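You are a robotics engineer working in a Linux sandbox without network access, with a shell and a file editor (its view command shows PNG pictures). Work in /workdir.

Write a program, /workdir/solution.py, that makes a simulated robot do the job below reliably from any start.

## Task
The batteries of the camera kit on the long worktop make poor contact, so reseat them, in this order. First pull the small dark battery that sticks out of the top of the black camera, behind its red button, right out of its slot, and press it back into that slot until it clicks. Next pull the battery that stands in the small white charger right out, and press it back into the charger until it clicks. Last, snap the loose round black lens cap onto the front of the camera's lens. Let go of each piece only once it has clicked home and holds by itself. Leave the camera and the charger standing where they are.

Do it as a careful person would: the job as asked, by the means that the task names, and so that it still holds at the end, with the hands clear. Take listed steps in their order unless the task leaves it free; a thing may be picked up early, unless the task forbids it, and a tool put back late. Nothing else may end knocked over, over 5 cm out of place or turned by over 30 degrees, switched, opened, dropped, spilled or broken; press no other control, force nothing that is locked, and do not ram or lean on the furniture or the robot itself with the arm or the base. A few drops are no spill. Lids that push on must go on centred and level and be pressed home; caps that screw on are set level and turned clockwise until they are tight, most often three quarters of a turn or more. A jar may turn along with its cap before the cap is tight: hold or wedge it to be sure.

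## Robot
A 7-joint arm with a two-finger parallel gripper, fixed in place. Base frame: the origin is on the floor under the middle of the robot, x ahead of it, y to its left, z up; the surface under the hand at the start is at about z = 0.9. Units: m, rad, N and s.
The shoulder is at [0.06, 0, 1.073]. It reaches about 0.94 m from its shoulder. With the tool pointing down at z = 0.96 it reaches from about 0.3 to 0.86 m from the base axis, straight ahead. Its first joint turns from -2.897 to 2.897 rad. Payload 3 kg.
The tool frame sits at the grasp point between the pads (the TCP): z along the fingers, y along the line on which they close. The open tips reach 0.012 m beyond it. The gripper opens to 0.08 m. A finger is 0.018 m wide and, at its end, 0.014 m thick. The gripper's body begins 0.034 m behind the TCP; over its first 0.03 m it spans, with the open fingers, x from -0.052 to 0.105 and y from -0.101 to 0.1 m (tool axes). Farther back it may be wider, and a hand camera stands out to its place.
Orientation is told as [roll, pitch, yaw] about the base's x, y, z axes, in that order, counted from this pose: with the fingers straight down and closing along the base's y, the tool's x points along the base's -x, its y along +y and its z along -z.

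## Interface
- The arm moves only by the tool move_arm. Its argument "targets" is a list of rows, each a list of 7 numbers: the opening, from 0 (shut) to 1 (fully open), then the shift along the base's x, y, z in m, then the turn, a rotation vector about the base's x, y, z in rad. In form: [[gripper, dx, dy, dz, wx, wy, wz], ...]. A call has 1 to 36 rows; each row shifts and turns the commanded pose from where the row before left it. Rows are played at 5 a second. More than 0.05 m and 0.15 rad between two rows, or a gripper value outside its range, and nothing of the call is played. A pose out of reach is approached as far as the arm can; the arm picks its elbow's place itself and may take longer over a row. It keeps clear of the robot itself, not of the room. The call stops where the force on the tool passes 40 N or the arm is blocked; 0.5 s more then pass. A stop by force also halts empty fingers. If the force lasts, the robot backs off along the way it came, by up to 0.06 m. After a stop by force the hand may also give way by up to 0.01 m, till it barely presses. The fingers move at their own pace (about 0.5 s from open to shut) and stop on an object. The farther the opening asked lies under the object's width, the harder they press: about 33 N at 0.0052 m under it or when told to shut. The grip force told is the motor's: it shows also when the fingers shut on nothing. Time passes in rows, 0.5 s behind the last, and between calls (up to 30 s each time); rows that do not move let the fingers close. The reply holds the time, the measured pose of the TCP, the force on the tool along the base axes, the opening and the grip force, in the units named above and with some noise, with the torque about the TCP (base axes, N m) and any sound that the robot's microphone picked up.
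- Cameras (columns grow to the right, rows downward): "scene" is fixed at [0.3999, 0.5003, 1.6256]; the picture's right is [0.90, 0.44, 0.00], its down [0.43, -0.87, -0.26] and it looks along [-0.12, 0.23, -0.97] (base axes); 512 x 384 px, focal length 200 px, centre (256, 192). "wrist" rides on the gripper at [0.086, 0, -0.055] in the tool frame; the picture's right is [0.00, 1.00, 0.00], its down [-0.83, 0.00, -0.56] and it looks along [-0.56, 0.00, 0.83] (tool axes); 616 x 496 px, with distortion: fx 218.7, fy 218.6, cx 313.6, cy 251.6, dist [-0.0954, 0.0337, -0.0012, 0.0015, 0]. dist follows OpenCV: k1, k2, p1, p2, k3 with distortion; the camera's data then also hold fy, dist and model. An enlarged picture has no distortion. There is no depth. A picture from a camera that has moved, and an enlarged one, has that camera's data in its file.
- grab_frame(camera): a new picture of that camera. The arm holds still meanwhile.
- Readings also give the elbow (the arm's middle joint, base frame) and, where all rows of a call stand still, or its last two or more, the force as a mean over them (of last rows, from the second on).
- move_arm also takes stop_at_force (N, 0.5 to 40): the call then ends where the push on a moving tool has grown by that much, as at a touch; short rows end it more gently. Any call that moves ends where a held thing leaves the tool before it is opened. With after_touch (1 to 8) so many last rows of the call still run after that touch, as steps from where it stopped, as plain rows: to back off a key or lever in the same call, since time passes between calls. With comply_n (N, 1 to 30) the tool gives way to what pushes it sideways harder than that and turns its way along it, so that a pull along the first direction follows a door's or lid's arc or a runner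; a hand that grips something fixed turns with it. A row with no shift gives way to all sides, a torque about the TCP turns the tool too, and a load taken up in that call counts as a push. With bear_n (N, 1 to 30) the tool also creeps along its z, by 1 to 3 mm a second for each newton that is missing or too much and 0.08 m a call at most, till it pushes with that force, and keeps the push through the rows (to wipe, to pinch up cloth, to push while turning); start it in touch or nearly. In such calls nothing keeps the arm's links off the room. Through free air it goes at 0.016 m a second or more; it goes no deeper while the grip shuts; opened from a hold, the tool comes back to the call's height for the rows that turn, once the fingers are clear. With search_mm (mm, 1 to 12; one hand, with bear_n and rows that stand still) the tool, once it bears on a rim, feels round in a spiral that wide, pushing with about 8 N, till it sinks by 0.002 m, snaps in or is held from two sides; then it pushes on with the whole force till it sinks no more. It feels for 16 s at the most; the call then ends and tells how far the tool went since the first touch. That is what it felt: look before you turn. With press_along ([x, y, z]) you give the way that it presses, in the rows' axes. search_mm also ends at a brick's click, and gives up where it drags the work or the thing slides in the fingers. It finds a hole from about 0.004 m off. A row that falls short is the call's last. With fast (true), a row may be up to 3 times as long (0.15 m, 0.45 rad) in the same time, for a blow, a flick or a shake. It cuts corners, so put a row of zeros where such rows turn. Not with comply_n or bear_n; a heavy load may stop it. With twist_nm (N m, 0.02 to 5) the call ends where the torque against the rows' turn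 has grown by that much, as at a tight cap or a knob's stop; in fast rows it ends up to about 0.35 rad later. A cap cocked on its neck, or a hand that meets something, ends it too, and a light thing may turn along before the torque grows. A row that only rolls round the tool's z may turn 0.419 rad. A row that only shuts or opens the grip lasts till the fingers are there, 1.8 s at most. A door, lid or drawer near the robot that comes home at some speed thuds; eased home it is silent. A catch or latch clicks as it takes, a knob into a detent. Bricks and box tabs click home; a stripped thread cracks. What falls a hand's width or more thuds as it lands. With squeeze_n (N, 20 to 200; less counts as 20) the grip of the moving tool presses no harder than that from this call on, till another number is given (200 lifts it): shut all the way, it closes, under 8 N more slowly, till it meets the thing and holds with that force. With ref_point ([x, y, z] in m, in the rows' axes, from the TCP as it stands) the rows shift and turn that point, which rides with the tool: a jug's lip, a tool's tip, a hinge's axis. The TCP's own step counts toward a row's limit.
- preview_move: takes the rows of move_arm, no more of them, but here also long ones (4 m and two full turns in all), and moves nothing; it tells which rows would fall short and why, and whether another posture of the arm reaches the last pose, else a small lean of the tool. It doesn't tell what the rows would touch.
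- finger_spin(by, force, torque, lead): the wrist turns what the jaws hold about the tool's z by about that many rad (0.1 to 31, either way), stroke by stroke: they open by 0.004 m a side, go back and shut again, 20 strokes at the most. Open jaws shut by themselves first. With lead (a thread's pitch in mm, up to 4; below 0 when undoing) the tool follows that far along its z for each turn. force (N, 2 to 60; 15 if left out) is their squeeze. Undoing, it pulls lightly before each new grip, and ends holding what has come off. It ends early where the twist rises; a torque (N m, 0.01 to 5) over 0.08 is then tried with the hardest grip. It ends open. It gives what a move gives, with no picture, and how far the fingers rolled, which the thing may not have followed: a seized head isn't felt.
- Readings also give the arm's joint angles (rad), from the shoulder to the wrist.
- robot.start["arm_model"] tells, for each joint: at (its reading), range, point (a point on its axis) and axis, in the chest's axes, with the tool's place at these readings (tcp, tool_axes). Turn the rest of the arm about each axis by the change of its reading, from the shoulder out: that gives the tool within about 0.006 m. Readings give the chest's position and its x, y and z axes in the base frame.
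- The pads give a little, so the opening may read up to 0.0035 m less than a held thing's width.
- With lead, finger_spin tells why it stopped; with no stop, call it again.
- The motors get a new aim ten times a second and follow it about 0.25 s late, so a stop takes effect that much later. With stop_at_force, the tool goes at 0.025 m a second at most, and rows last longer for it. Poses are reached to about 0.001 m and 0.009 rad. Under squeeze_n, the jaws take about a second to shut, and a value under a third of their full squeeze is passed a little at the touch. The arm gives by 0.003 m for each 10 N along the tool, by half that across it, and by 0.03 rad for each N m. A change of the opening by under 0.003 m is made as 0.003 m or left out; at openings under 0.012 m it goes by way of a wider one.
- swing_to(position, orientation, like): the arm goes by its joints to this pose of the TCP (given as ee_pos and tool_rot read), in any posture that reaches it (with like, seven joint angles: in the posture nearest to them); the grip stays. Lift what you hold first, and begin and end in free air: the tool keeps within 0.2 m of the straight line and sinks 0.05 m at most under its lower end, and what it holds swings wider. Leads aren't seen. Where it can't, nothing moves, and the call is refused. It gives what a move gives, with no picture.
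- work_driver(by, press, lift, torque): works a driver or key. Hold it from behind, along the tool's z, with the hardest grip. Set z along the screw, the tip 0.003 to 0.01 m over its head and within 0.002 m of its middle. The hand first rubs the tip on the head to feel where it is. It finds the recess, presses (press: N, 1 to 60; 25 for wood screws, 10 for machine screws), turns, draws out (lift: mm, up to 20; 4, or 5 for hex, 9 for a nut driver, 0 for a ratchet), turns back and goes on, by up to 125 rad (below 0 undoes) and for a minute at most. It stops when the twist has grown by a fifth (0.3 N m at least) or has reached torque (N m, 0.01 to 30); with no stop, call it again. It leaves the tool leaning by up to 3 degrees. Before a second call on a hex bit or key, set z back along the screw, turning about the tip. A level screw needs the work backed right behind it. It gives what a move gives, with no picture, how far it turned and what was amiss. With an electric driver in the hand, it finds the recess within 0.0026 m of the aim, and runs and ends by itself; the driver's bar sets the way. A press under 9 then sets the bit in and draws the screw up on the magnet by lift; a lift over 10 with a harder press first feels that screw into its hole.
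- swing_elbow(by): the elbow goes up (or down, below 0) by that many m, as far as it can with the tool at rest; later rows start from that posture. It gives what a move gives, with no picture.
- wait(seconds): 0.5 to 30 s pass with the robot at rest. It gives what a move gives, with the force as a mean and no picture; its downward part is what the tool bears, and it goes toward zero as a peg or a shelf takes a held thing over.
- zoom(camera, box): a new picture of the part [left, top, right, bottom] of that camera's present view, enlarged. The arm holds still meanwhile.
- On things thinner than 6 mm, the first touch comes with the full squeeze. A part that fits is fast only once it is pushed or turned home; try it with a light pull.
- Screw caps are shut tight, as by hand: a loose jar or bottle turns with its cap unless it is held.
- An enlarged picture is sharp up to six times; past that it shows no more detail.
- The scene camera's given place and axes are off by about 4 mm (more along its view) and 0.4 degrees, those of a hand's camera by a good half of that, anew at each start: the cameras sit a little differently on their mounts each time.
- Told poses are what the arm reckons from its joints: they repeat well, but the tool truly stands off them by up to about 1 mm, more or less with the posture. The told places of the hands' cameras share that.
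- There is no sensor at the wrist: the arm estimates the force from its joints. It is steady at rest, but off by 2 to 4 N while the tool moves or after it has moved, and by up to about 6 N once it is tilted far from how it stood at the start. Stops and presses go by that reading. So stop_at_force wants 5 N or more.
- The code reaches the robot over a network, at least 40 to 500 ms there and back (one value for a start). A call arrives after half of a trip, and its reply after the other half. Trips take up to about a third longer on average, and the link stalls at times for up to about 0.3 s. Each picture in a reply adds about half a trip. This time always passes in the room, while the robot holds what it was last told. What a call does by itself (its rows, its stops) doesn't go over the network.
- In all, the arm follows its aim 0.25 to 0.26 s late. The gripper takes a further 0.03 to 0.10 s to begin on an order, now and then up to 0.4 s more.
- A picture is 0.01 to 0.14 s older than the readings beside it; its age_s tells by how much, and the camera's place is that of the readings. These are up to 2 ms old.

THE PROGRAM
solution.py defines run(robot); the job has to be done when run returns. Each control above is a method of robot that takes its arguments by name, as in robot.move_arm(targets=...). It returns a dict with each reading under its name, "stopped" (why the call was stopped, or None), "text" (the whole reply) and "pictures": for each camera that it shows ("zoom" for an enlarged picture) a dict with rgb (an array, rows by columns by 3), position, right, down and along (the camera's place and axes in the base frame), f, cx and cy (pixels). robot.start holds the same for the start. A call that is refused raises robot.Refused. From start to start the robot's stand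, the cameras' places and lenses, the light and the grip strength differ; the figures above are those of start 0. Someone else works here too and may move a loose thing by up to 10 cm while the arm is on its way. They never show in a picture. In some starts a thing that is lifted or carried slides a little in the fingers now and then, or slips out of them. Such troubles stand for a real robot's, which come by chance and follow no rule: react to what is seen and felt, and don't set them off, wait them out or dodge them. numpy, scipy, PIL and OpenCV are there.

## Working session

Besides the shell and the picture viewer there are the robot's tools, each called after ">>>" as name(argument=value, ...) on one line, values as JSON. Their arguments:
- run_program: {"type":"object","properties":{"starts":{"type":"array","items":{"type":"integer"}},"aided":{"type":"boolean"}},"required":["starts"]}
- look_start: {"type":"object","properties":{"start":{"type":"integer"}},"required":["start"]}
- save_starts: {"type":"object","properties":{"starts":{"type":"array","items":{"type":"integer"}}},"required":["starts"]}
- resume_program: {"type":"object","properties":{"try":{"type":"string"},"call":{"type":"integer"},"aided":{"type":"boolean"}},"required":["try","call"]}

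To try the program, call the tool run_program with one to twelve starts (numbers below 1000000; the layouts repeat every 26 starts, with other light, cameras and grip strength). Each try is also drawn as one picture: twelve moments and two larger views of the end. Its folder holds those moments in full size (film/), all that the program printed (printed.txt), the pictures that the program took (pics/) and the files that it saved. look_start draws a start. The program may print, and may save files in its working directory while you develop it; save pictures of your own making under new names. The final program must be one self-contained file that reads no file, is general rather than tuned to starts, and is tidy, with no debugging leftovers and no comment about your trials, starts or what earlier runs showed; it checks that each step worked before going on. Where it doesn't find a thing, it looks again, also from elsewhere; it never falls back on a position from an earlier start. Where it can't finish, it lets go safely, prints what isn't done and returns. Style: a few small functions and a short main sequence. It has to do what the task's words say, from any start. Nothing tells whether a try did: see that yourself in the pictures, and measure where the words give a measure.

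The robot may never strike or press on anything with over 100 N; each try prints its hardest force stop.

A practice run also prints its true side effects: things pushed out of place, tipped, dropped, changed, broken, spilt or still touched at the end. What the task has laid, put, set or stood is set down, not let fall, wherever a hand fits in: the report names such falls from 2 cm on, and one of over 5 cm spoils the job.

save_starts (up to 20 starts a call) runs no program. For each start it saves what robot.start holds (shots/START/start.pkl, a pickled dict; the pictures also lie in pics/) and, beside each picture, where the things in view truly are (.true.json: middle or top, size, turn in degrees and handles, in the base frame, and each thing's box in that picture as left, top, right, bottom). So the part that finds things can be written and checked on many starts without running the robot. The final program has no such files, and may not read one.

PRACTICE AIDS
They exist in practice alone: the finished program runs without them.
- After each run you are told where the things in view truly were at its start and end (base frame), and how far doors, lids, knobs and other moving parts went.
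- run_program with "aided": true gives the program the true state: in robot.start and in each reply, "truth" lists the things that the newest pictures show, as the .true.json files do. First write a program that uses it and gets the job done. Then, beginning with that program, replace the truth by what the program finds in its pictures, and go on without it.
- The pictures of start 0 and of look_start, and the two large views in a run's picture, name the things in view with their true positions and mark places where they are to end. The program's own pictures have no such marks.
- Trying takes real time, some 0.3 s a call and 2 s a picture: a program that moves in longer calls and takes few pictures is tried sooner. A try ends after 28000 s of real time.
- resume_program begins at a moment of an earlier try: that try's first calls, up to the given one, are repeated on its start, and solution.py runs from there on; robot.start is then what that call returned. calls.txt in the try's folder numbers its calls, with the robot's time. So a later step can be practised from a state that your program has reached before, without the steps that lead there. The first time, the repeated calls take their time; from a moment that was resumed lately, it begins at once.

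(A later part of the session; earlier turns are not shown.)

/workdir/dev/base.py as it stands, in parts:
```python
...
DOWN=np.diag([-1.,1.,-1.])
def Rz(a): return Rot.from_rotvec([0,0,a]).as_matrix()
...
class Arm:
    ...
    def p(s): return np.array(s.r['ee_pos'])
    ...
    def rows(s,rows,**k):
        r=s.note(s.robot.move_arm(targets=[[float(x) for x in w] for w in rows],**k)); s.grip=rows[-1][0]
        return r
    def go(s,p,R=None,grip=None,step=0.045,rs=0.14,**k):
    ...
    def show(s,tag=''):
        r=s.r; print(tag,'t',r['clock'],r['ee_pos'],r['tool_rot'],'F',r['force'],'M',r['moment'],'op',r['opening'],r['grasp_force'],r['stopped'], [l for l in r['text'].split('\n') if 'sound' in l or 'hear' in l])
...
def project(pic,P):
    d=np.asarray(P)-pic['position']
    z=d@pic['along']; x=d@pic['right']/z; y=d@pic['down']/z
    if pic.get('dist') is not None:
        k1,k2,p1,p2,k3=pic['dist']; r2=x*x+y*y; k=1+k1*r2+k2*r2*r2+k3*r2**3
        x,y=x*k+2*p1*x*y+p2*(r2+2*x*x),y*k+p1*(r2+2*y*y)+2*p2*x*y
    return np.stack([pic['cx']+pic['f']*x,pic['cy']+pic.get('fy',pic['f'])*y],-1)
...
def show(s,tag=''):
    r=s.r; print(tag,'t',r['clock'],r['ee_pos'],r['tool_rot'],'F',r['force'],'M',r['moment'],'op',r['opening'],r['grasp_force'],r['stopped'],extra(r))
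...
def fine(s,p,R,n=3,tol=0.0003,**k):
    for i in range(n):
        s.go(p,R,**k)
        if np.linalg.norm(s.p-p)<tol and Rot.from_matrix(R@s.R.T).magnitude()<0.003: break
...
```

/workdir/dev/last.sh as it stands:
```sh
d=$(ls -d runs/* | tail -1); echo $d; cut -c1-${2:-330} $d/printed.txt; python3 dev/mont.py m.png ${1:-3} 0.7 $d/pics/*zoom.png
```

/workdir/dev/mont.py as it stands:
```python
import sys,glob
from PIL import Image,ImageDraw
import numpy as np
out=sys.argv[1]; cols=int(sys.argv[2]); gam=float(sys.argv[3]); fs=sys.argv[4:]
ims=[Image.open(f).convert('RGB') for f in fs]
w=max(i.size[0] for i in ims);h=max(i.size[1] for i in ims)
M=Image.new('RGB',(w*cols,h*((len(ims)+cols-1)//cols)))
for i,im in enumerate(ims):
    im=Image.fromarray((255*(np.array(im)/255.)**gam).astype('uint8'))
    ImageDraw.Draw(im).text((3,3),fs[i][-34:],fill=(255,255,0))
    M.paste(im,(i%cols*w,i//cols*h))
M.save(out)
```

View /workdir/m.png

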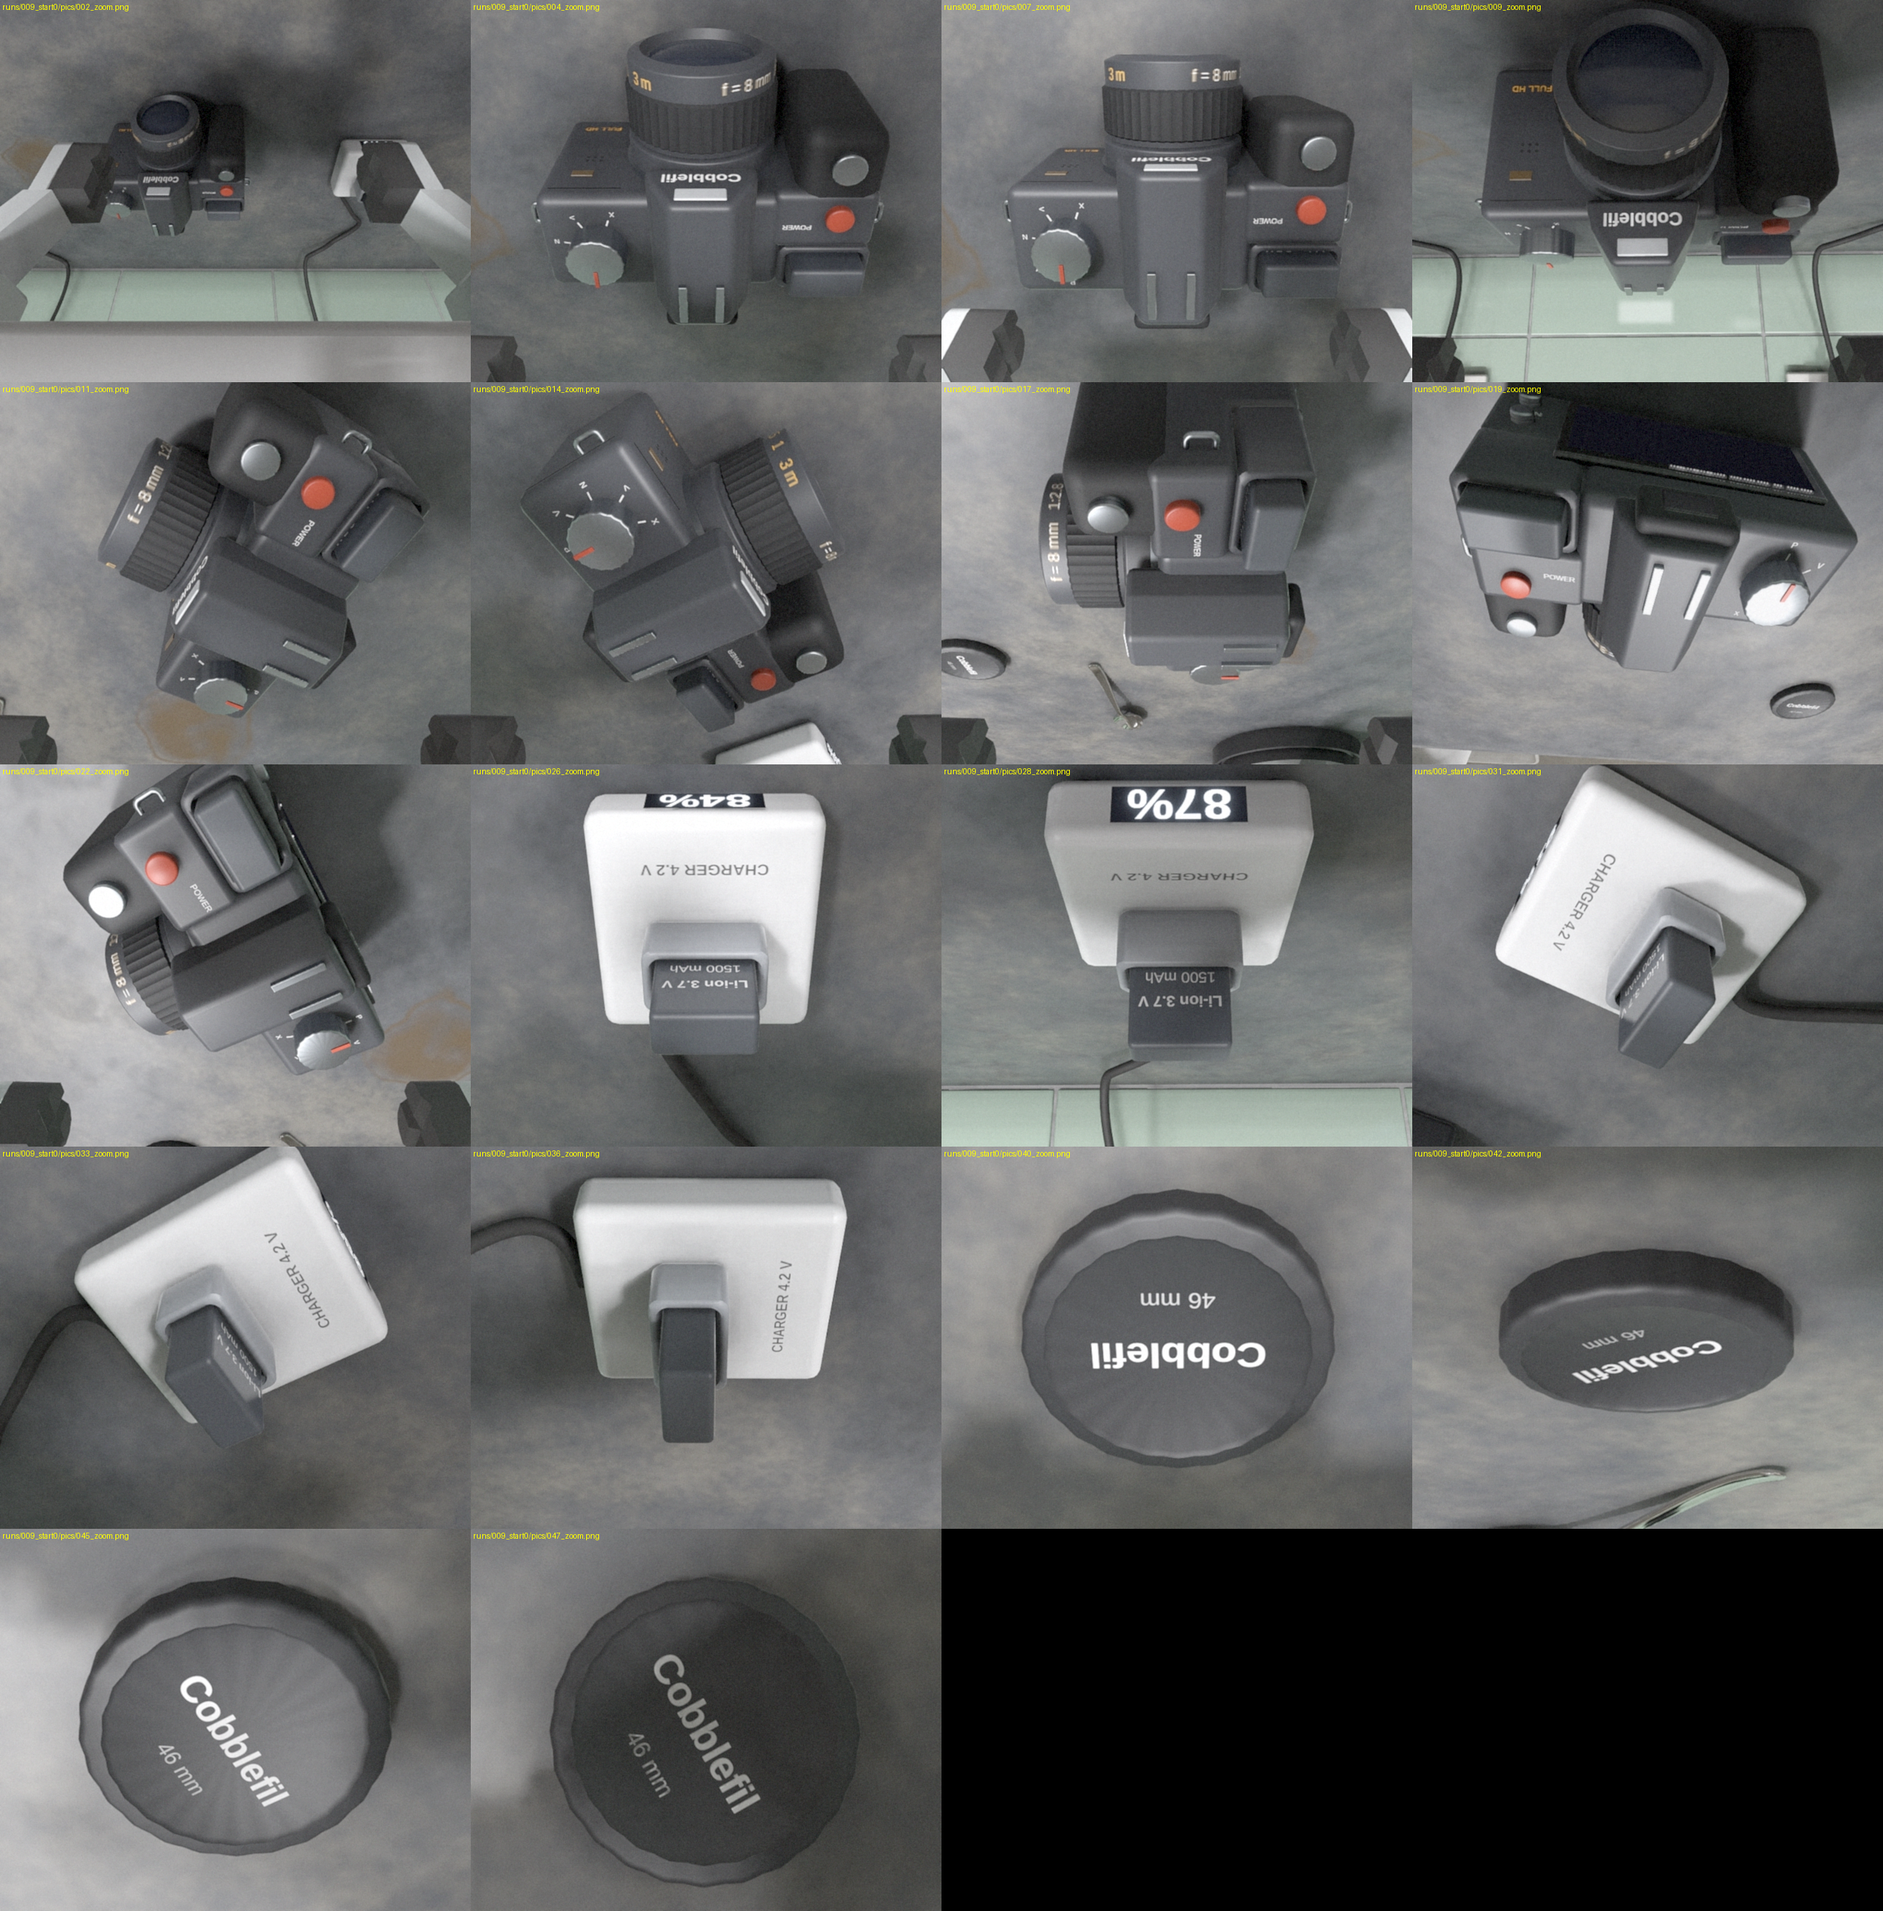

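```bash
cd /workdir; cat > dev/geo.py <<'E'
import sys; sys.path.insert(0,'/workdir/dev')
from base import *
from PIL import Image, ImageDraw
from scipy.optimize import least_squares
def load(run,name): return pickle.load(open(f'/workdir/runs/{run}/{name}.pkl','rb'))
def corr(pic,e):
    """e: 3 shifts (camera axes), 3 turns (camera axes)"""
    A=np.stack([pic['right'],pic['down'],pic['along']],1)
    B=A@Rot.from_rotvec(e[3:6]).as_matrix()
    return dict(pic,position=pic['position']+A@e[:3],right=B[:,0],down=B[:,1],along=B[:,2])
def rect(pic,O,U,V,w,h,res):
    a=(np.arange(int(w/res))+.5)*res-w/2; b=(np.arange(int(h/res))+.5)*res-h/2
    P=np.array(O)+a[None,:,None]*np.array(U)+b[:,None,None]*np.array(V)
    uv=project(pic,P).astype('f4')-0.5*0
    return cv2.remap(pic['rgb'],uv[...,0],uv[...,1],cv2.INTER_CUBIC)
def ray(pic,u,v):
    d=pic['along']+pic['right']*(u-pic['cx'])/pic['f']+pic['down']*(v-pic['cy'])/pic['f']; return d/np.linalg.norm(d)
def hit(pic,u,v,z):
    d=ray(pic,u,v); return pic['position']+d*(z-pic['position'][2])/d[2]
def gam(im,g=0.6): return (255*(im/255.)**g).astype('uint8')
def grid(im,w,h,res,step=0.005,O=(0,0),sx=1,sy=-1):
    I=Image.fromarray(im); D=ImageDraw.Draw(I,'RGBA')
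    for k in range(-100,100):
        x=(k*step+w/2)/res; y=(k*step+h/2)/res
        c=(255,255,0,70 if k%2 else 130)
        if 0<=x<I.size[0]:
            D.line([x,0,x,I.size[1]],fill=c); 
            if k%2==0: D.text((x+1,0),f'{(O[0]+sx*k*step)*1000:.0f}',fill=(255,255,0,255))
        if 0<=y<I.size[1]:
            D.line([0,y,I.size[0],y],fill=c)
            if k%2==0: D.text((0,y+1),f'{(O[1]+sy*k*step)*1000:.0f}',fill=(255,255,0,255))
    return np.array(I)
def tile(ims,cols,out='/workdir/m.png'):
    h=max(i.shape[0] for i in ims); w=max(i.shape[1] for i in ims)
    M=np.zeros((h*((len(ims)+cols-1)//cols),w*cols,3),'uint8')
    for i,im in enumerate(ims):
        if im.ndim==2: im=np.dstack([im]*3)
        M[i//cols*h:i//cols*h+im.shape[0],i%cols*w:i%cols*w+im.shape[1]]=im
    Image.fromarray(M).save(out)
E
cat > dev/cal1.py <<'E'
from geo import *
run='009_start0'
feats={'POWER':([0.3245,0.627,0.972],0.02,0.008,'cam',[0,1,3,4,5,6,7],1),
 'CHG':([0.15,0.651,0.925],0.05,0.016,'chg',[0,1,2,3,4],-1),
 'CAP':([0.55,0.454,0.9085],0.044,0.011,'cap',[0,2,3],1)}
ims=[]
for n,(O,w,h,pre,ks,s) in feats.items():
    for k in ks:
        ims.append(gam(rect(load(run,f'{pre}{k}'),O,[1,0,0],[0,-1,0],0.06,0.03,0.00015)))
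tile(ims,4)
E
cd dev; python3 cal1.py
```

```text
(no output)
```

View /workdir/m.png

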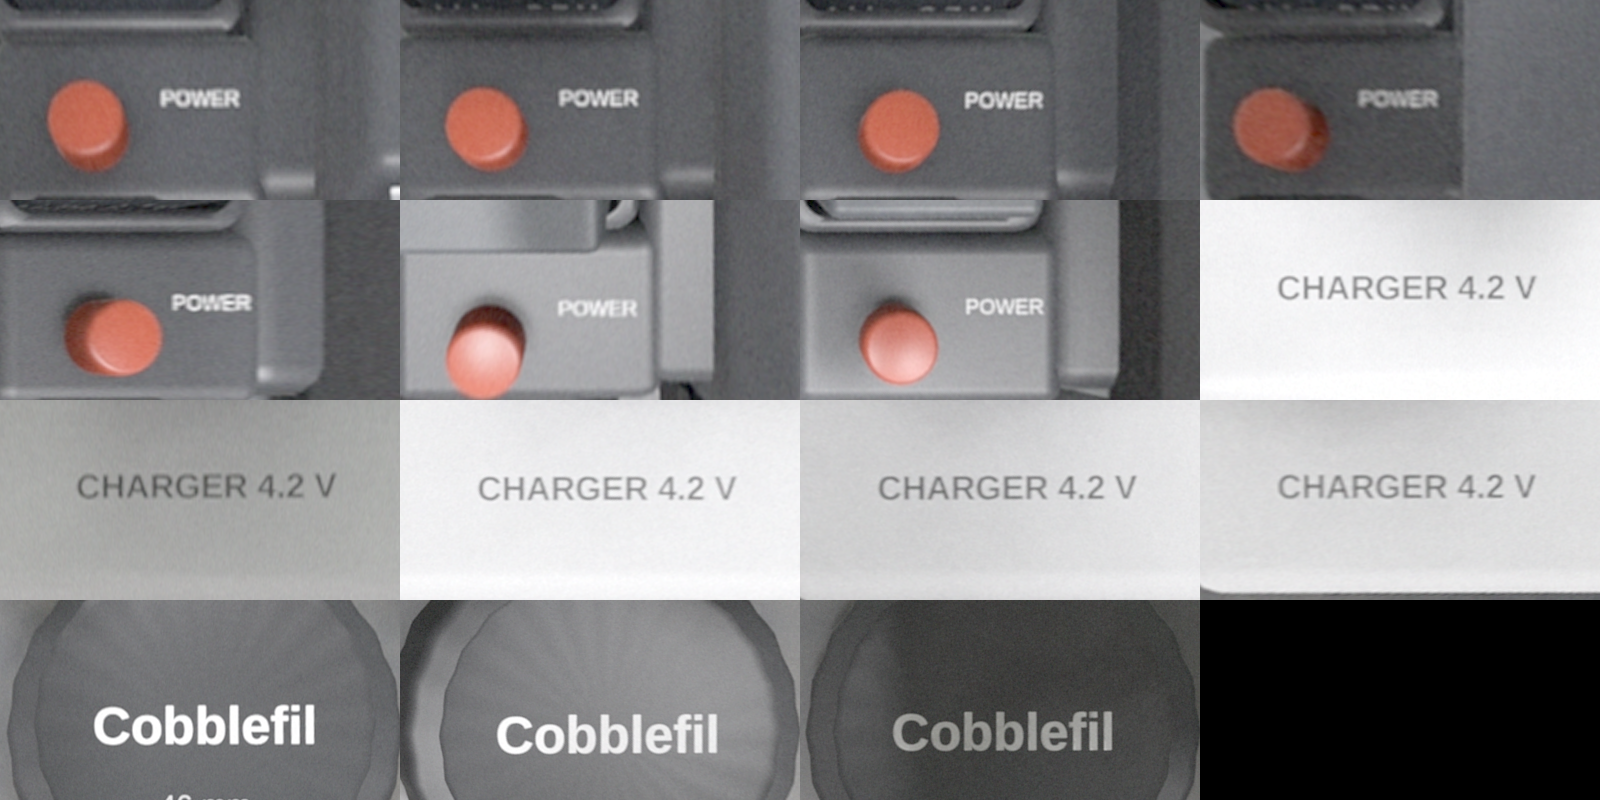

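```bash
cd /workdir/dev; cat > cal2.py <<'E'
from geo import *
run='009_start0'
feats=[([0.3245,0.627,0.972],0.015,0.005,'cam',[0,1,3,4,5,6,7],1),
 ([0.139,0.653,0.925],0.022,0.007,'chg',[0,1,2,3,4],-1),([0.161,0.653,0.925],0.022,0.007,'chg',[0,1,2,3,4],-1),
 ([0.54,0.450,0.9085],0.02,0.009,'cap',[0,2,3],1),([0.56,0.450,0.9085],0.02,0.009,'cap',[0,2,3],1)]
res=0.0001
obs=[]
for j,(O,w,h,pre,ks,s) in enumerate(feats):
    O=np.array(O)
    T=rect(load(run,f'{pre}{ks[0]}'),O,[1,0,0],[0,-1,0],w,h,res).mean(2).astype('f4')
    for k in ks:
        pic=load(run,f'{pre}{k}')
        I=rect(pic,O,[1,0,0],[0,-1,0],w+0.008,h+0.008,res).mean(2).astype('f4')
        m=cv2.matchTemplate(I,T,cv2.TM_CCOEFF_NORMED); y,x=np.unravel_index(m.argmax(),m.shape)
        P=O+[(x-40)*res,-(y-40)*res,0]; print(j,k,round(m.max(),2),(P-O)*1000)
        obs.append((j,pic,project(pic,P)))
def f(x):
    e=x[:6]; X=x[6:].reshape(-1,3)
    r=[(project(corr(p,e),X[j])-uv)/p['f']*0.18/0.0003 for j,p,uv in obs]
    return np.concatenate(r+[e[:3]/0.002,e[3:]/0.004,[(X[3,2]-0.909)/0.0005,(X[4,2]-X[3,2])/1e-4,(X[2,2]-X[1,2])/1e-4]])
x0=np.r_[np.zeros(6),np.ravel([t[0] for t in feats])]
s=least_squares(f,x0,x_scale=0.001); print(s.x[:6]*1000); print(s.x[6:].reshape(-1,3)); print(np.round(f(s.x)*0.3,2))
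np.save('e009.npy',s.x[:6])
e=s.x[:6]
ims=[]
for k,z in ((1,0.972),(7,0.972),(1,0.982),(1,0.996)):
    ims.append(grid(gam(rect(corr(load(run,f'cam{k}'),e),[0.36,0.62,z],[1,0,0],[0,-1,0],0.16,0.12,0.00016)),0.16,0.12,0.00016,O=(0.36,0.62)))
tile(ims,2)
E
python3 cal2.py
```

```text
0 0 1.0 [0. 0. 0.]
0 1 0.98 [-0.2  0.   0. ]
0 3 0.97 [ 0.6 -0.3  0. ]
0 4 0.97 [-0.2 -0.1  0. ]
0 5 0.96 [ 1.7 -0.7  0. ]
0 6 0.97 [-0.4 -1.5  0. ]
0 7 0.9 [ 0.7 -1.2  0. ]
1 0 1.0 [0. 0. 0.]
1 1 0.96 [-0.1  0.2  0. ]
1 2 0.99 [ 0.1 -0.1  0. ]
1 3 0.98 [0.1 0.  0. ]
1 4 0.98 [0.  0.2 0. ]
2 0 1.0 [0. 0. 0.]
2 1 0.95 [-0.1  0.2  0. ]
2 2 0.98 [ 0.  -0.1  0. ]
2 3 0.96 [0. 0. 0.]
2 4 0.97 [-0.1  0.1  0. ]
3 0 1.0 [0. 0. 0.]
3 2 0.99 [ 0.5 -1.4  0. ]
3 3 0.96 [-0.2 -1.   0. ]
4 0 1.0 [0. 0. 0.]
4 2 0.98 [ 0.4 -1.4  0. ]
4 3 0.98 [-0.3 -1.   0. ]
[ 0.26984176 -0.60623414  0.94857597 -3.21921662 -0.69626362  1.54772301]
[[0.32479579 0.62639772 0.97301684]
 [0.13891921 0.65312694 0.92518342]
 [0.16076696 0.65306873 0.92518325]
 [0.53996914 0.44921134 0.90941869]
 [0.559648   0.44917071 0.90942593]]
[-0.02  0.13 -0.19 -0.06 -0.01  0.05  0.21  0.24  0.02 -0.13  0.15  0.03
 -0.06 -0.16 -0.03 -0.   -0.13 -0.03  0.03 -0.09 -0.03  0.11  0.05  0.03
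 -0.   -0.02 -0.12 -0.02 -0.01 -0.07 -0.03  0.09 -0.01  0.04  0.01 -0.04
 -0.   -0.09  0.03  0.07  0.06 -0.03  0.02 -0.07  0.03  0.09  0.04 -0.09
  0.14 -0.24 -0.05  0.12  0.25  0.02 -0.  ]
```

View /workdir/m.png

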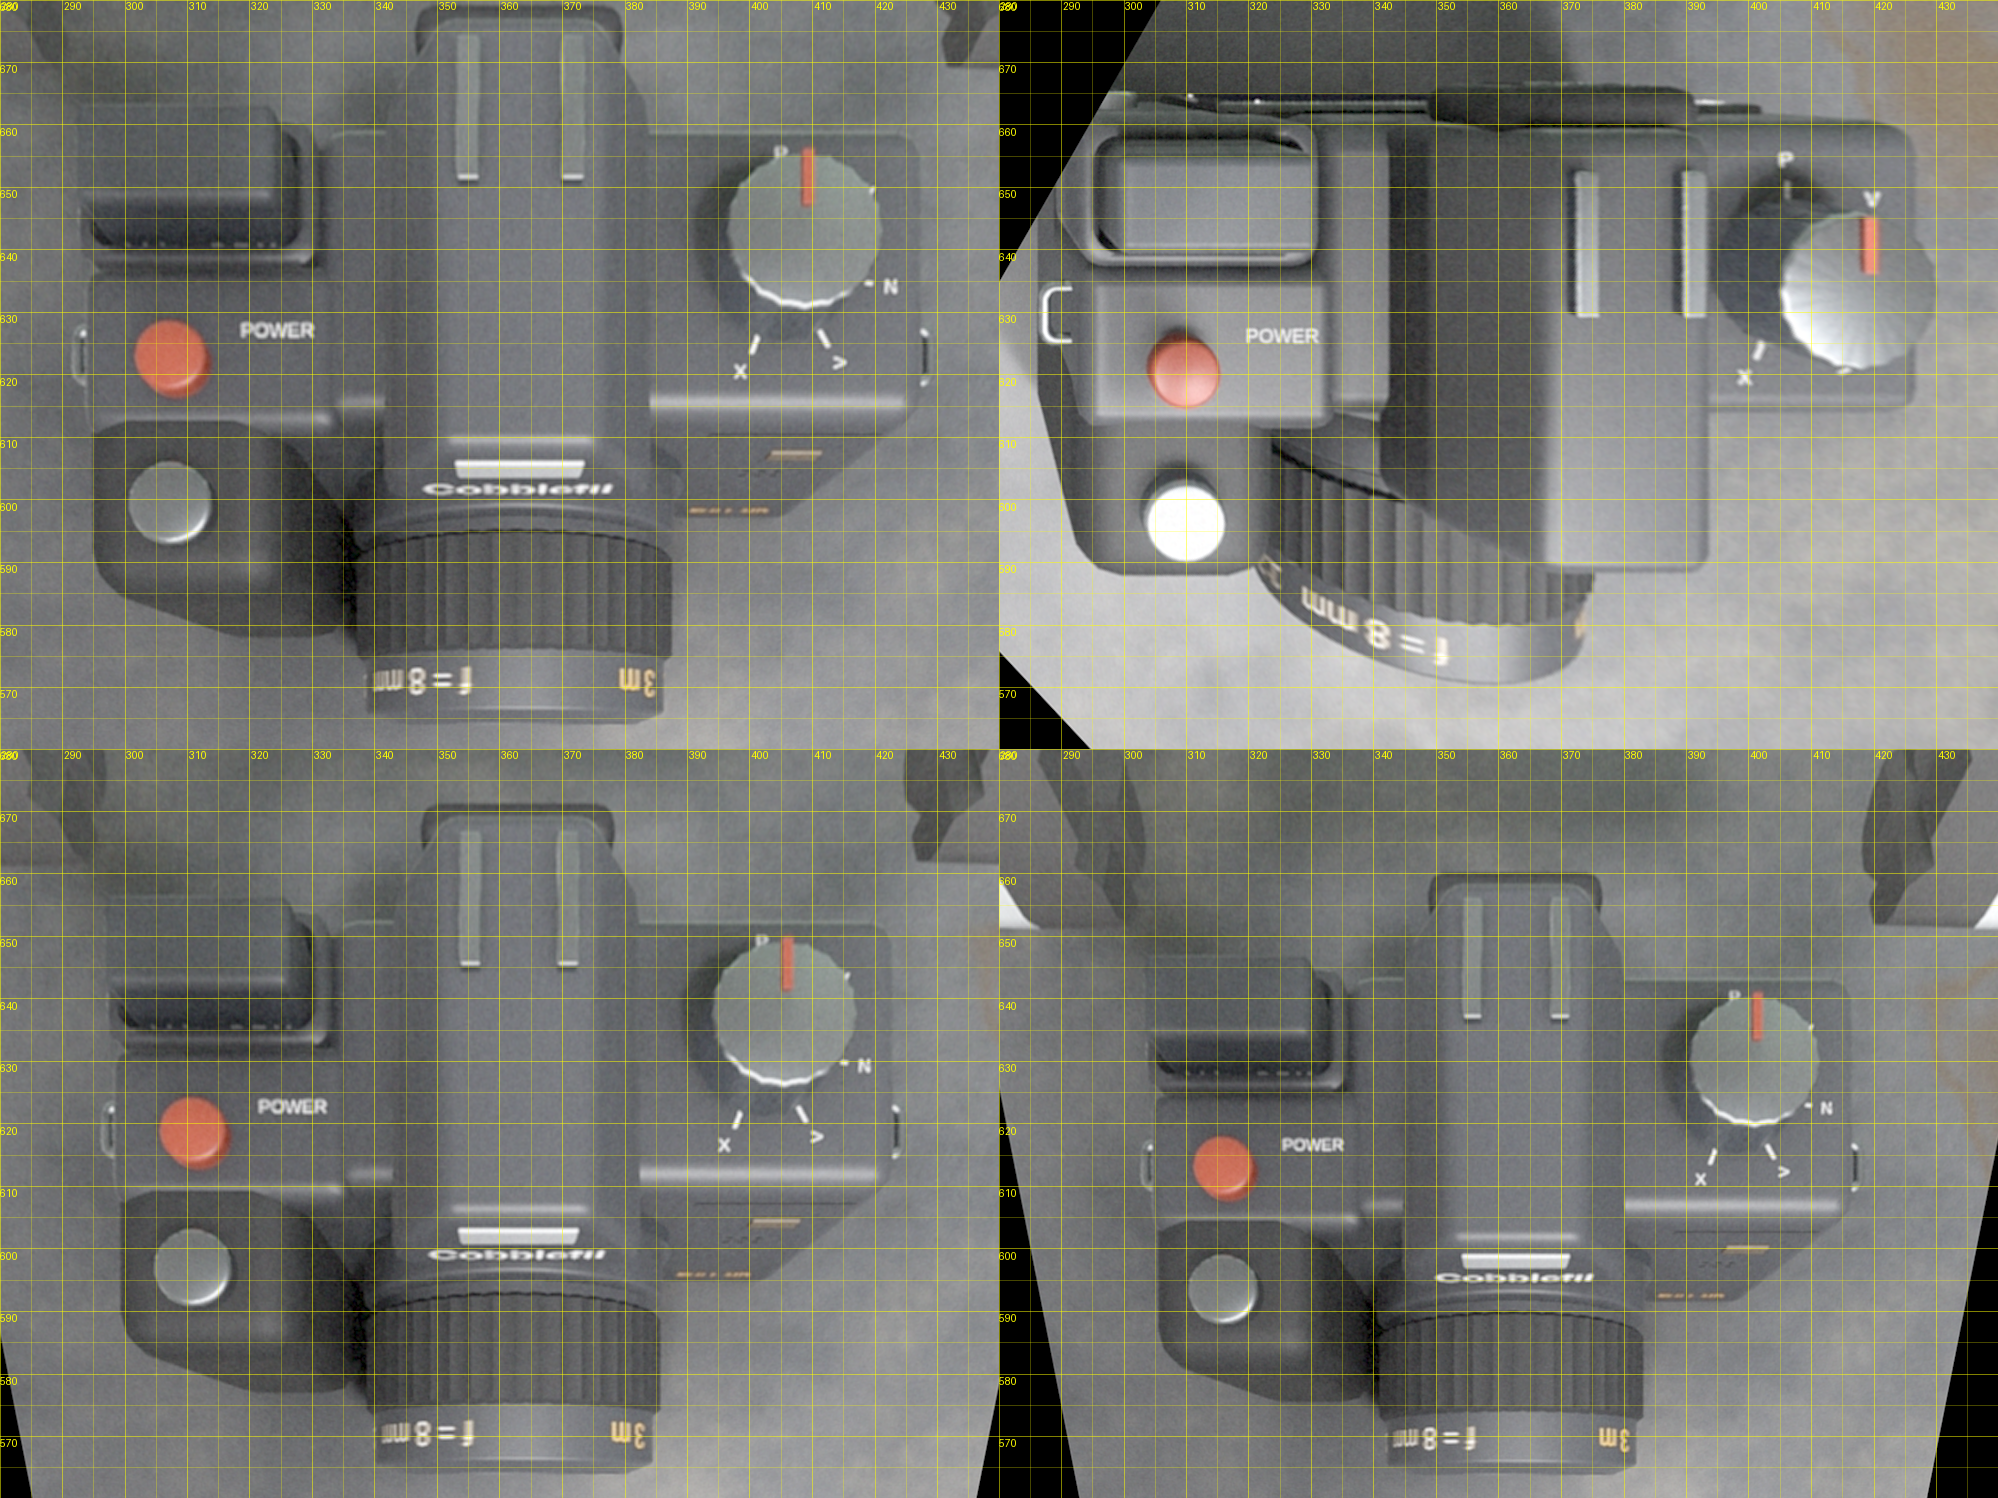

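```bash
cd /workdir; cat > dev/e7.py <<'E'
def run(robot):
    a=Arm(robot); a.watch=('camera','camera battery')
    bat=np.array([0.3113,0.649,0.982])
    R=Rz(np.pi/2)@DOWN
    a.go(bat+[0,-0.05,0.1],R,grip=0.41)
    a.fine(bat+[0,0,0.018],R); a.zb(bat,0.04); a.show('above')
    a.go(bat+[0,0,0.005],R,step=0.004); a.show('at'); a.zb(bat,0.04)
    a.rows([[0,0,0,0,0,0,0]]*3); a.show('shut')
    a.rows([[0,0,0,-0.003,0,0,0]]*3); a.show('push')
    for s in (1,1,1,-1,-1,-1,-1,-1,-1,1,1,1):
        a.rows([[0,0,0,0,0.03*s,0,0]]); a.show('tilt'); 
    a.zb(bat,0.04)
    a.rows([[0,0,0,0.003,0,0,0]]*3); a.show('unpush')
    a.rows([[0.41,0,0,0,0,0,0]]*3); a.show('open')
    a.rows([[0.41,0,0,-0.002,0,0,0]]*8,stop_at_force=6); a.show('touch'); a.zb(bat,0.04)
    a.rows([[0,0,0,0,0,0,0]]*3); a.show('shut')
    a.rows([[0,0,0,-0.003,0,0,0]]*3); a.show('push')
    for s in (1,1,1,1,1,1):
        a.rows([[0,0,0,0,0.02*s,0,0]]); a.show('tilt'); 
        if 'pop' in a.r['text']: break
    a.zb(bat,0.04)
    a.rows([[0,0,0,0.003,0,0,0]]*3); a.show('unpush')
    a.go(a.p+[0,0,0.003],R); a.show('level')
    for i in range(8):
        a.rows([[0,0,0,0.005,0,0,0]]); a.show('pull'); 
    a.zb(a.p-[0,0,0.03],0.05); a.show()
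E
cat dev/base.py dev/e7.py > solution.py
```

```text
(no output)
```

>>> run_program(starts=[0], aided=true)

```text
start 0: the program ran to its end; ended at 41 s after 43 calls; force stops 0; side effects: camera/battery is still touched; picture: runs/010_start0/film.png
truly, at the start (base frame, m): camera middle [0.36, 0.626, 0.948], turned 0.0 degrees; battery charger middle [0.15, 0.676, 0.921], turned 0.0 degrees; lens focus ring middle [0.362, 0.582, 0.937], turned to 0.0 degrees (shut 0.0, open 90.0); shutter button middle [0.308, 0.599, 0.973], slid to -0.0 (shut 0.0, open 0.002); camera power button middle [0.308, 0.622, 0.973], slid to -0.0 (shut 0.0, open 0.002); camera battery middle [0.311, 0.649, 0.962], turned 0.0 degrees; mode dial middle [0.404, 0.637, 0.978], turned to 0.0 degrees (shut 0.0, open 200.0); spare battery middle [0.15, 0.682, 0.947], turned 0.0 degrees
truly, at the end (base frame, m): camera middle [0.36, 0.627, 0.948], turned 1.0 degrees; battery charger middle [0.15, 0.676, 0.921], turned 0.0 degrees; lens focus ring middle [0.363, 0.583, 0.937], turned to 0.0 degrees (shut 0.0, open 90.0); camera battery middle [0.311, 0.65, 1.004], turned 0.0 degrees; camera power button middle [0.308, 0.623, 0.973], slid to -0.0 (shut 0.0, open 0.002); shutter button middle [0.309, 0.6, 0.973], slid to -0.0 (shut 0.0, open 0.002); mode dial middle [0.404, 0.639, 0.978], turned to 0.0 degrees (shut 0.0, open 200.0); spare battery middle [0.15, 0.682, 0.947], turned 0.0 degrees; battery charger cord middle [0.169, 0.85, 0.935]; battery charger plug middle [0.18, 0.951, 1.07], turned 0.0 degrees; lens cap middle [0.55, 0.45, 0.905], turned 0.0 degrees; teaspoon middle [0.63, 0.56, 0.907], turned 10.0 degrees; kettle base plug middle [0.57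, 0.951, 1.07], turned 0.0 degrees; jar of chickpeas middle [0.264, 0.899, 1.342], turned 17.0 degrees; kettle base cord middle [0.632, 0.898, 0.93]; jar of corn flakes middle [0.152, 0.899, 1.342], turned 9.0 degrees
truly, parts that move: lens focus ring turns from 0 (shut) to 90 (open) degrees: 0 at the start, 0 to 0 on the way, 0 at the end; shutter button slides from 0 (shut) to 2 (open) mm: -0 at the start, -0 to -0 on the way, -0 at the end; camera power button slides from 0 (shut) to 2 (open) mm: -0 at the start, -0 to -0 on the way, -0 at the end; mode dial turns from 0 (shut) to 200 (open) degrees: 0 at the start, 0 to 0 on the way, 0 at the end
[0.312, 0.651, 0.963] y0.0 t0
tilt t 31.2 [0.3121, 0.6486, 0.9844] [0.0, -0.063, 1.566] F [-0.8, -4.8, 14.4] M [-0.14, 0.08, 0.08] op 0.0292 33.6  ['heard: pop'] camera: [0.361, 0.627, 0.948] y0.0 t0 | camera battery: [0.312, 0.651, 0.963] y0.0 t1
unpush t 32.7 [0.3118, 0.6487, 0.9849] [0.002, -0.058, 1.565] F [1.8, -1.7, 1.7] M [-0.05, 0.01, 0.1] op 0.0292 32.6  [] camera: [0.361, 0.627, 0.948] y0.0 t0 | camera battery: [0.312, 0.651, 0.963] y0.0 t1
level t 33.5 [0.3114, 0.6492, 0.9867] [0.001, -0.005, 1.576] F [0.9, -1.1, -1.6] M [0.03, 0.04, 0.03] op 0.0292 32.2  [] camera: [0.36, 0.627, 0.948] y1.0 t0 | camera battery: [0.311, 0.65, 0.965] y0.0 t2
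pull t 35.2 [0.3111, 0.6491, 0.9906] [0.001, -0.005, 1.576] F [0.7, -0.6, -1.8] M [0.04, -0.04, 0.03] op 0.0292 33.1  [] camera: [0.36, 0.627, 0.948] y1.0 t0 | camera battery: [0.311, 0.65, 0.969] y0.0 t2
pull t 36.0 [0.3113, 0.6489, 0.9966] [0.001, -0.005, 1.576] F [1.0, -1.4, -2.9] M [0.2, 0.01, -0.21] op 0.0292 33.3  [] camera: [0.36, 0.627, 0.948] y1.0 t0 | camera battery: [0.311, 0.65, 0.975] y0.0 t2
pull t 36.8 [0.3112, 0.6488, 1.0013] [0.001, -0.005, 1.576] F [0.3, -1.1, -1.2] M [0.12, 0.03, -0.22] op 0.0292 32.5  [] camera: [0.36, 0.627, 0.948] y1.0 t0 | camera battery: [0.311, 0.65, 0.979] y0.0 t2
pull t 37.7 [0.3113, 0.6486, 1.006] [0.001, -0.005, 1.576] F [0.3, -0.3, -1.4] M [0.0, 0.08, -0.05] op 0.0292 33.0  [] camera: [0.36, 0.627, 0.948] y1.0 t0 | camera battery: [0.311, 0.65, 0.984] y0.0 t2
pull t 38.5 [0.3113, 0.6489, 1.0117] [0.001, -0.005, 1.576] F [0.8, -1.1, -1.0] M [0.12, 0.16, -0.13] op 0.0292 32.8  [] camera: [0.36, 0.627, 0.948] y1.0 t0 | camera battery: [0.311, 0.65, 0.99] y0.0 t2
pull t 39.4 [0.3113, 0.6488, 1.0161] [0.001, -0.005, 1.576] F [0.0, -0.3, -1.1] M [0.09, 0.0, -0.17] op 0.0292 32.7  [] camera: [0.36, 0.627, 0.948] y1.0 t0 | camera battery: [0.311, 0.65, 0.994] y0.0 t2
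pull t 40.2 [0.3113, 0.6484, 1.0208] [0.001, -0.005, 1.576] F [-0.6, -0.7, -0.7] M [0.17, -0.09, -0.19] op 0.0292 33.1  [] camera: [0.36, 0.627, 0.948] y1.0 t0 | camera battery: [0.311, 0.65, 0.999] y0.0 t2
pull t 41.0 [0.3111, 0.6487, 1.0264] [0.001, -0.005, 1.576] F [0.1, -0.2, -2.3] M [0.02, -0.02, -0.16] op 0.0292 32.8  [] camera: [0.36, 0.627, 0.948] y1.0 t0 | camera battery: [0.311, 0.65, 1.005] y0.0 t2
 t 41.0 [0.3111, 0.6487, 1.0264] [0.001, -0.005, 1.576] F [0.1, -0.2, -2.3] M [0.02, -0.02, -0.16] op 0.0292 32.8  [] camera: [0.36, 0.627, 0.948] y1.0 t0 | camera battery: [0.311, 0.65, 1.005] y0.0 t2
```

```bash
cd /workdir; bash dev/last.sh 3 | head -32
```

```text
runs/010_start0
above t 6.0 [0.3114, 0.6496, 0.9999] [-0.009, 0.002, 1.571] F [1.0, -1.2, -1.5] M [0.07, 0.13, 0.11] op 0.0329 0.1  [] camera: [0.36, 0.626, 0.948] y0.0 t0 | camera battery: [0.311, 0.649, 0.962] y0.0 t0
at t 7.7 [0.3115, 0.6485, 0.9873] [0.004, -0.002, 1.571] F [0.5, -1.1, -0.1] M [0.11, 0.12, 0.16] op 0.0327 0.0  [] camera: [0.36, 0.626, 0.948] y0.0 t0 | camera battery: [0.311, 0.65, 0.962] y0.0 t0
shut t 9.3 [0.3114, 0.6485, 0.9873] [0.004, -0.002, 1.571] F [0.7, -0.7, -0.5] M [0.12, 0.12, 0.16] op 0.0292 33.3  [] camera: [0.36, 0.626, 0.948] y0.0 t0 | camera battery: [0.311, 0.65, 0.962] y0.0 t0
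push t 10.6 [0.3114, 0.6485, 0.9873] [0.004, -0.002, 1.571] F [-0.6, -4.8, 14.3] M [-0.08, 0.22, 0.16] op 0.0292 32.9  [] camera: [0.36, 0.626, 0.948] y0.0 t0 | camera battery: [0.311, 0.65, 0.962] y0.0 t0
tilt t 11.4 [0.3114, 0.6484, 0.9871] [0.001, -0.028, 1.571] F [-0.2, -4.2, 13.1] M [-0.2, 0.17, 0.15] op 0.0292 33.0  [] camera: [0.36, 0.626, 0.948] y0.0 t0 | camera battery: [0.311, 0.65, 0.962] y0.0 t0
tilt t 12.2 [0.3115, 0.6482, 0.9868] [0.002, -0.059, 1.569] F [0.3, -3.7, 13.5] M [-0.18, 0.14, 0.16] op 0.0292 33.4  [] camera: [0.36, 0.626, 0.948] y0.0 t0 | camera battery: [0.311, 0.65, 0.962] y0.0 t0
tilt t 13.1 [0.3114, 0.6482, 0.9864] [0.002, -0.087, 1.569] F [0.0, -2.7, 11.7] M [-0.26, 0.13, 0.17] op 0.0292 33.0  [] camera: [0.36, 0.626, 0.948] y0.0 t0 | camera battery: [0.311, 0.65, 0.962] y0.0 t0
tilt t 13.9 [0.3116, 0.65, 0.9867] [0.0, -0.071, 1.569] F [-1.0, -2.4, 10.7] M [0.1, 0.13, 0.1] op 0.0292 32.7  [] camera: [0.36, 0.627, 0.949] y0.0 t1 | camera battery: [0.311, 0.651, 0.962] y0.0 t1
tilt t 14.8 [0.3112, 0.6505, 0.9868] [0.0, -0.052, 1.569] F [-0.8, 0.6, 11.1] M [0.27, -0.02, 0.03] op 0.0292 32.9  [] camera: [0.36, 0.627, 0.949] y0.0 t1 | camera battery: [0.311, 0.651, 0.962] y0.0 t1
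tilt t 15.6 [0.3112, 0.6503, 0.9866] [-0.002, -0.024, 1.569] F [-0.7, 0.2, 10.9] M [0.27, -0.03, -0.01] op 0.0292 32.7  [] camera: [0.36, 0.627, 0.949] y0.0 t1 | camera battery: [0.311, 0.651, 0.962] y0.0 t1
tilt t 16.5 [0.3112, 0.6505, 0.9865] [0.0, 0.011, 1.569] F [-0.3, 0.8, 12.1] M [0.19, -0.07, -0.07] op 0.0292 32.6  [] camera: [0.36, 0.627, 0.949] y0.0 t1 | camera battery: [0.311, 0.651, 0.962] y0.0 t1
tilt t 17.3 [0.3112, 0.6504, 0.9863] [0.0, 0.038, 1.569] F [-0.8, 1.1, 11.4] M [0.27, -0.04, 0.01] op 0.0292 33.2  [] camera: [0.36, 0.627, 0.949] y0.0 t1 | camera battery: [0.311, 0.651, 0.962] y0.0 t1
tilt t 18.1 [0.3113, 0.6508, 0.9863] [0.0, 0.072, 1.567] F [-1.1, 0.3, 11.2] M [0.28, -0.05, 0.0] op 0.0292 33.7  [] camera: [0.36, 0.627, 0.949] y0.0 t1 | camera battery: [0.311, 0.651, 0.962] y0.0 t1
tilt t 19.0 [0.3116, 0.6494, 0.9863] [0.0, 0.054, 1.567] F [-0.7, -2.4, 12.3] M [0.0, 0.03, 0.01] op 0.0292 33.4  [] camera: [0.36, 0.626, 0.948] y0.0 t0 | camera battery: [0.311, 0.65, 0.962] y0.0 t0
tilt t 19.8 [0.3116, 0.6491, 0.9862] [0.0, 0.033, 1.567] F [-0.1, -2.8, 12.4] M [-0.33, 0.09, -0.05] op 0.0292 32.9  [] camera: [0.36, 0.626, 0.948] y0.0 t0 | camera battery: [0.311, 0.65, 0.962] y0.0 t0
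tilt t 20.7 [0.3116, 0.6489, 0.986] [0.0, 0.005, 1.567] F [-0.2, -2.3, 11.7] M [-0.38, 0.09, 0.0] op 0.0292 32.5  [] camera: [0.36, 0.626, 0.948] y0.0 t0 | camera battery: [0.311, 0.65, 0.962] y0.0 t0
unpush t 22.9 [0.3118, 0.6487, 0.9871] [0.007, -0.003, 1.567] F [0.6, -0.6, -1.0] M [0.1, 0.17, -0.08] op 0.0292 32.9  [] camera: [0.36, 0.626, 0.949] y0.0 t1 | camera battery: [0.311, 0.65, 0.964] y0.0 t1
open t 24.3 [0.3118, 0.6488, 0.9882] [0.007, -0.003, 1.567] F [1.3, 0.2, -0.7] M [-0.01, 0.03, -0.06] op 0.0332 0.1  [] camera: [0.362, 0.627, 0.948] y-1.0 t0 | camera battery: [0.313, 0.651, 0.962] y-1.0 t0
touch t 25.8 [0.3118, 0.649, 0.9842] [0.007, -0.003, 1.567] F [0.4, -0.7, 1.3] M [0.06, 0.03, 0.0] op 0.0332 0.1 stopped in row 5: the force on the tool changed by as much a [] camera: [0.362, 0.627, 0.948] y-1.0 t0 | camera battery: [0.313, 0.651, 0.962] y-1.0 t0
shut t 27.5 [0.3117, 0.649, 0.9852] [0.007, -0.003, 1.567] F [1.0, -1.1, 3.2] M [0.01, 0.02, 0.0] op 0.0292 32.9  ['heard: pop'] camera: [0.361, 0.627, 0.948] y0.0 t0 | camera battery: [0.312, 0.651, 0.963] y0.0 t0
push t 28.7 [0.3119, 0.6492, 0.9847] [0.007, -0.007, 1.567] F [1.6, -3.0, 17.0] M [-0.16, 0.13, 0.04] op 0.0292 33.0  ['heard: snap'] camera: [0.361, 0.627, 0.948] y0.0 t0 | camera battery: [0.312, 0.651, 0.963] y0.0 t0
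tilt t 29.6 [0.312, 0.6489, 0.9845] [0.003, -0.017, 1.567] F [0.0, -4.9, 16.7] M [-0.19, 0.18, 0.01] op 0.0292 33.4  [] camera: [0.361, 0.627, 0.948] y0.0 t0 | camera battery: [0.312, 0.651, 0.963] y0.0 t0
tilt t 30.4 [0.312, 0.6489, 0.9844] [0.002, -0.037, 1.567] F [-0.3, -4.6, 16.2] M [-0.23, 0.13, 0.06] op 0.0292 32.9  [] camera: [0.361, 0.627, 0.948] y0.0 t0 | camera battery: [0.312, 0.651, 0.963] y0.0 t0
tilt t 31.2 [0.3121, 0.6486, 0.9844] [0.0, -0.063, 1.566] F [-0.8, -4.8, 14.4] M [-0.14, 0.08, 0.08] op 0.0292 33.6  ['heard: pop'] camera: [0.361, 0.627, 0.948] y0.0 t0 | camera battery: [0.312, 0.651, 0.963] y0.0 t1
unpush t 32.7 [0.3118, 0.6487, 0.9849] [0.002, -0.058, 1.565] F [1.8, -1.7, 1.7] M [-0.05, 0.01, 0.1] op 0.0292 32.6  [] camera: [0.361, 0.627, 0.948] y0.0 t0 | camera battery: [0.312, 0.651, 0.963] y0.0 t1
level t 33.5 [0.3114, 0.6492, 0.9867] [0.001, -0.005, 1.576] F [0.9, -1.1, -1.6] M [0.03, 0.04, 0.03] op 0.0292 32.2  [] camera: [0.36, 0.627, 0.948] y1.0 t0 | camera battery: [0.311, 0.65, 0.965] y0.0 t2
pull t 35.2 [0.3111, 0.6491, 0.9906] [0.001, -0.005, 1.576] F [0.7, -0.6, -1.8] M [0.04, -0.04, 0.03] op 0.0292 33.1  [] camera: [0.36, 0.627, 0.948] y1.0 t0 | camera battery: [0.311, 0.65, 0.969] y0.0 t2
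pull t 36.0 [0.3113, 0.6489, 0.9966] [0.001, -0.005, 1.576] F [1.0, -1.4, -2.9] M [0.2, 0.01, -0.21] op 0.0292 33.3  [] camera: [0.36, 0.627, 0.948] y1.0 t0 | camera battery: [0.311, 0.65, 0.975] y0.0 t2
pull t 36.8 [0.3112, 0.6488, 1.0013] [0.001, -0.005, 1.576] F [0.3, -1.1, -1.2] M [0.12, 0.03, -0.22] op 0.0292 32.5  [] camera: [0.36, 0.627, 0.948] y1.0 t0 | camera battery: [0.311, 0.65, 0.979] y0.0 t2
pull t 37.7 [0.3113, 0.6486, 1.006] [0.001, -0.005, 1.576] F [0.3, -0.3, -1.4] M [0.0, 0.08, -0.05] op 0.0292 33.0  [] camera: [0.36, 0.627, 0.948] y1.0 t0 | camera battery: [0.311, 0.65, 0.984] y0.0 t2
pull t 38.5 [0.3113, 0.6489, 1.0117] [0.001, -0.005, 1.576] F [0.8, -1.1, -1.0] M [0.12, 0.16, -0.13] op 0.0292 32.8  [] camera: [0.36, 0.627, 0.948] y1.0 t0 | camera battery: [0.311, 0.65, 0.99] y0.0 t2
```

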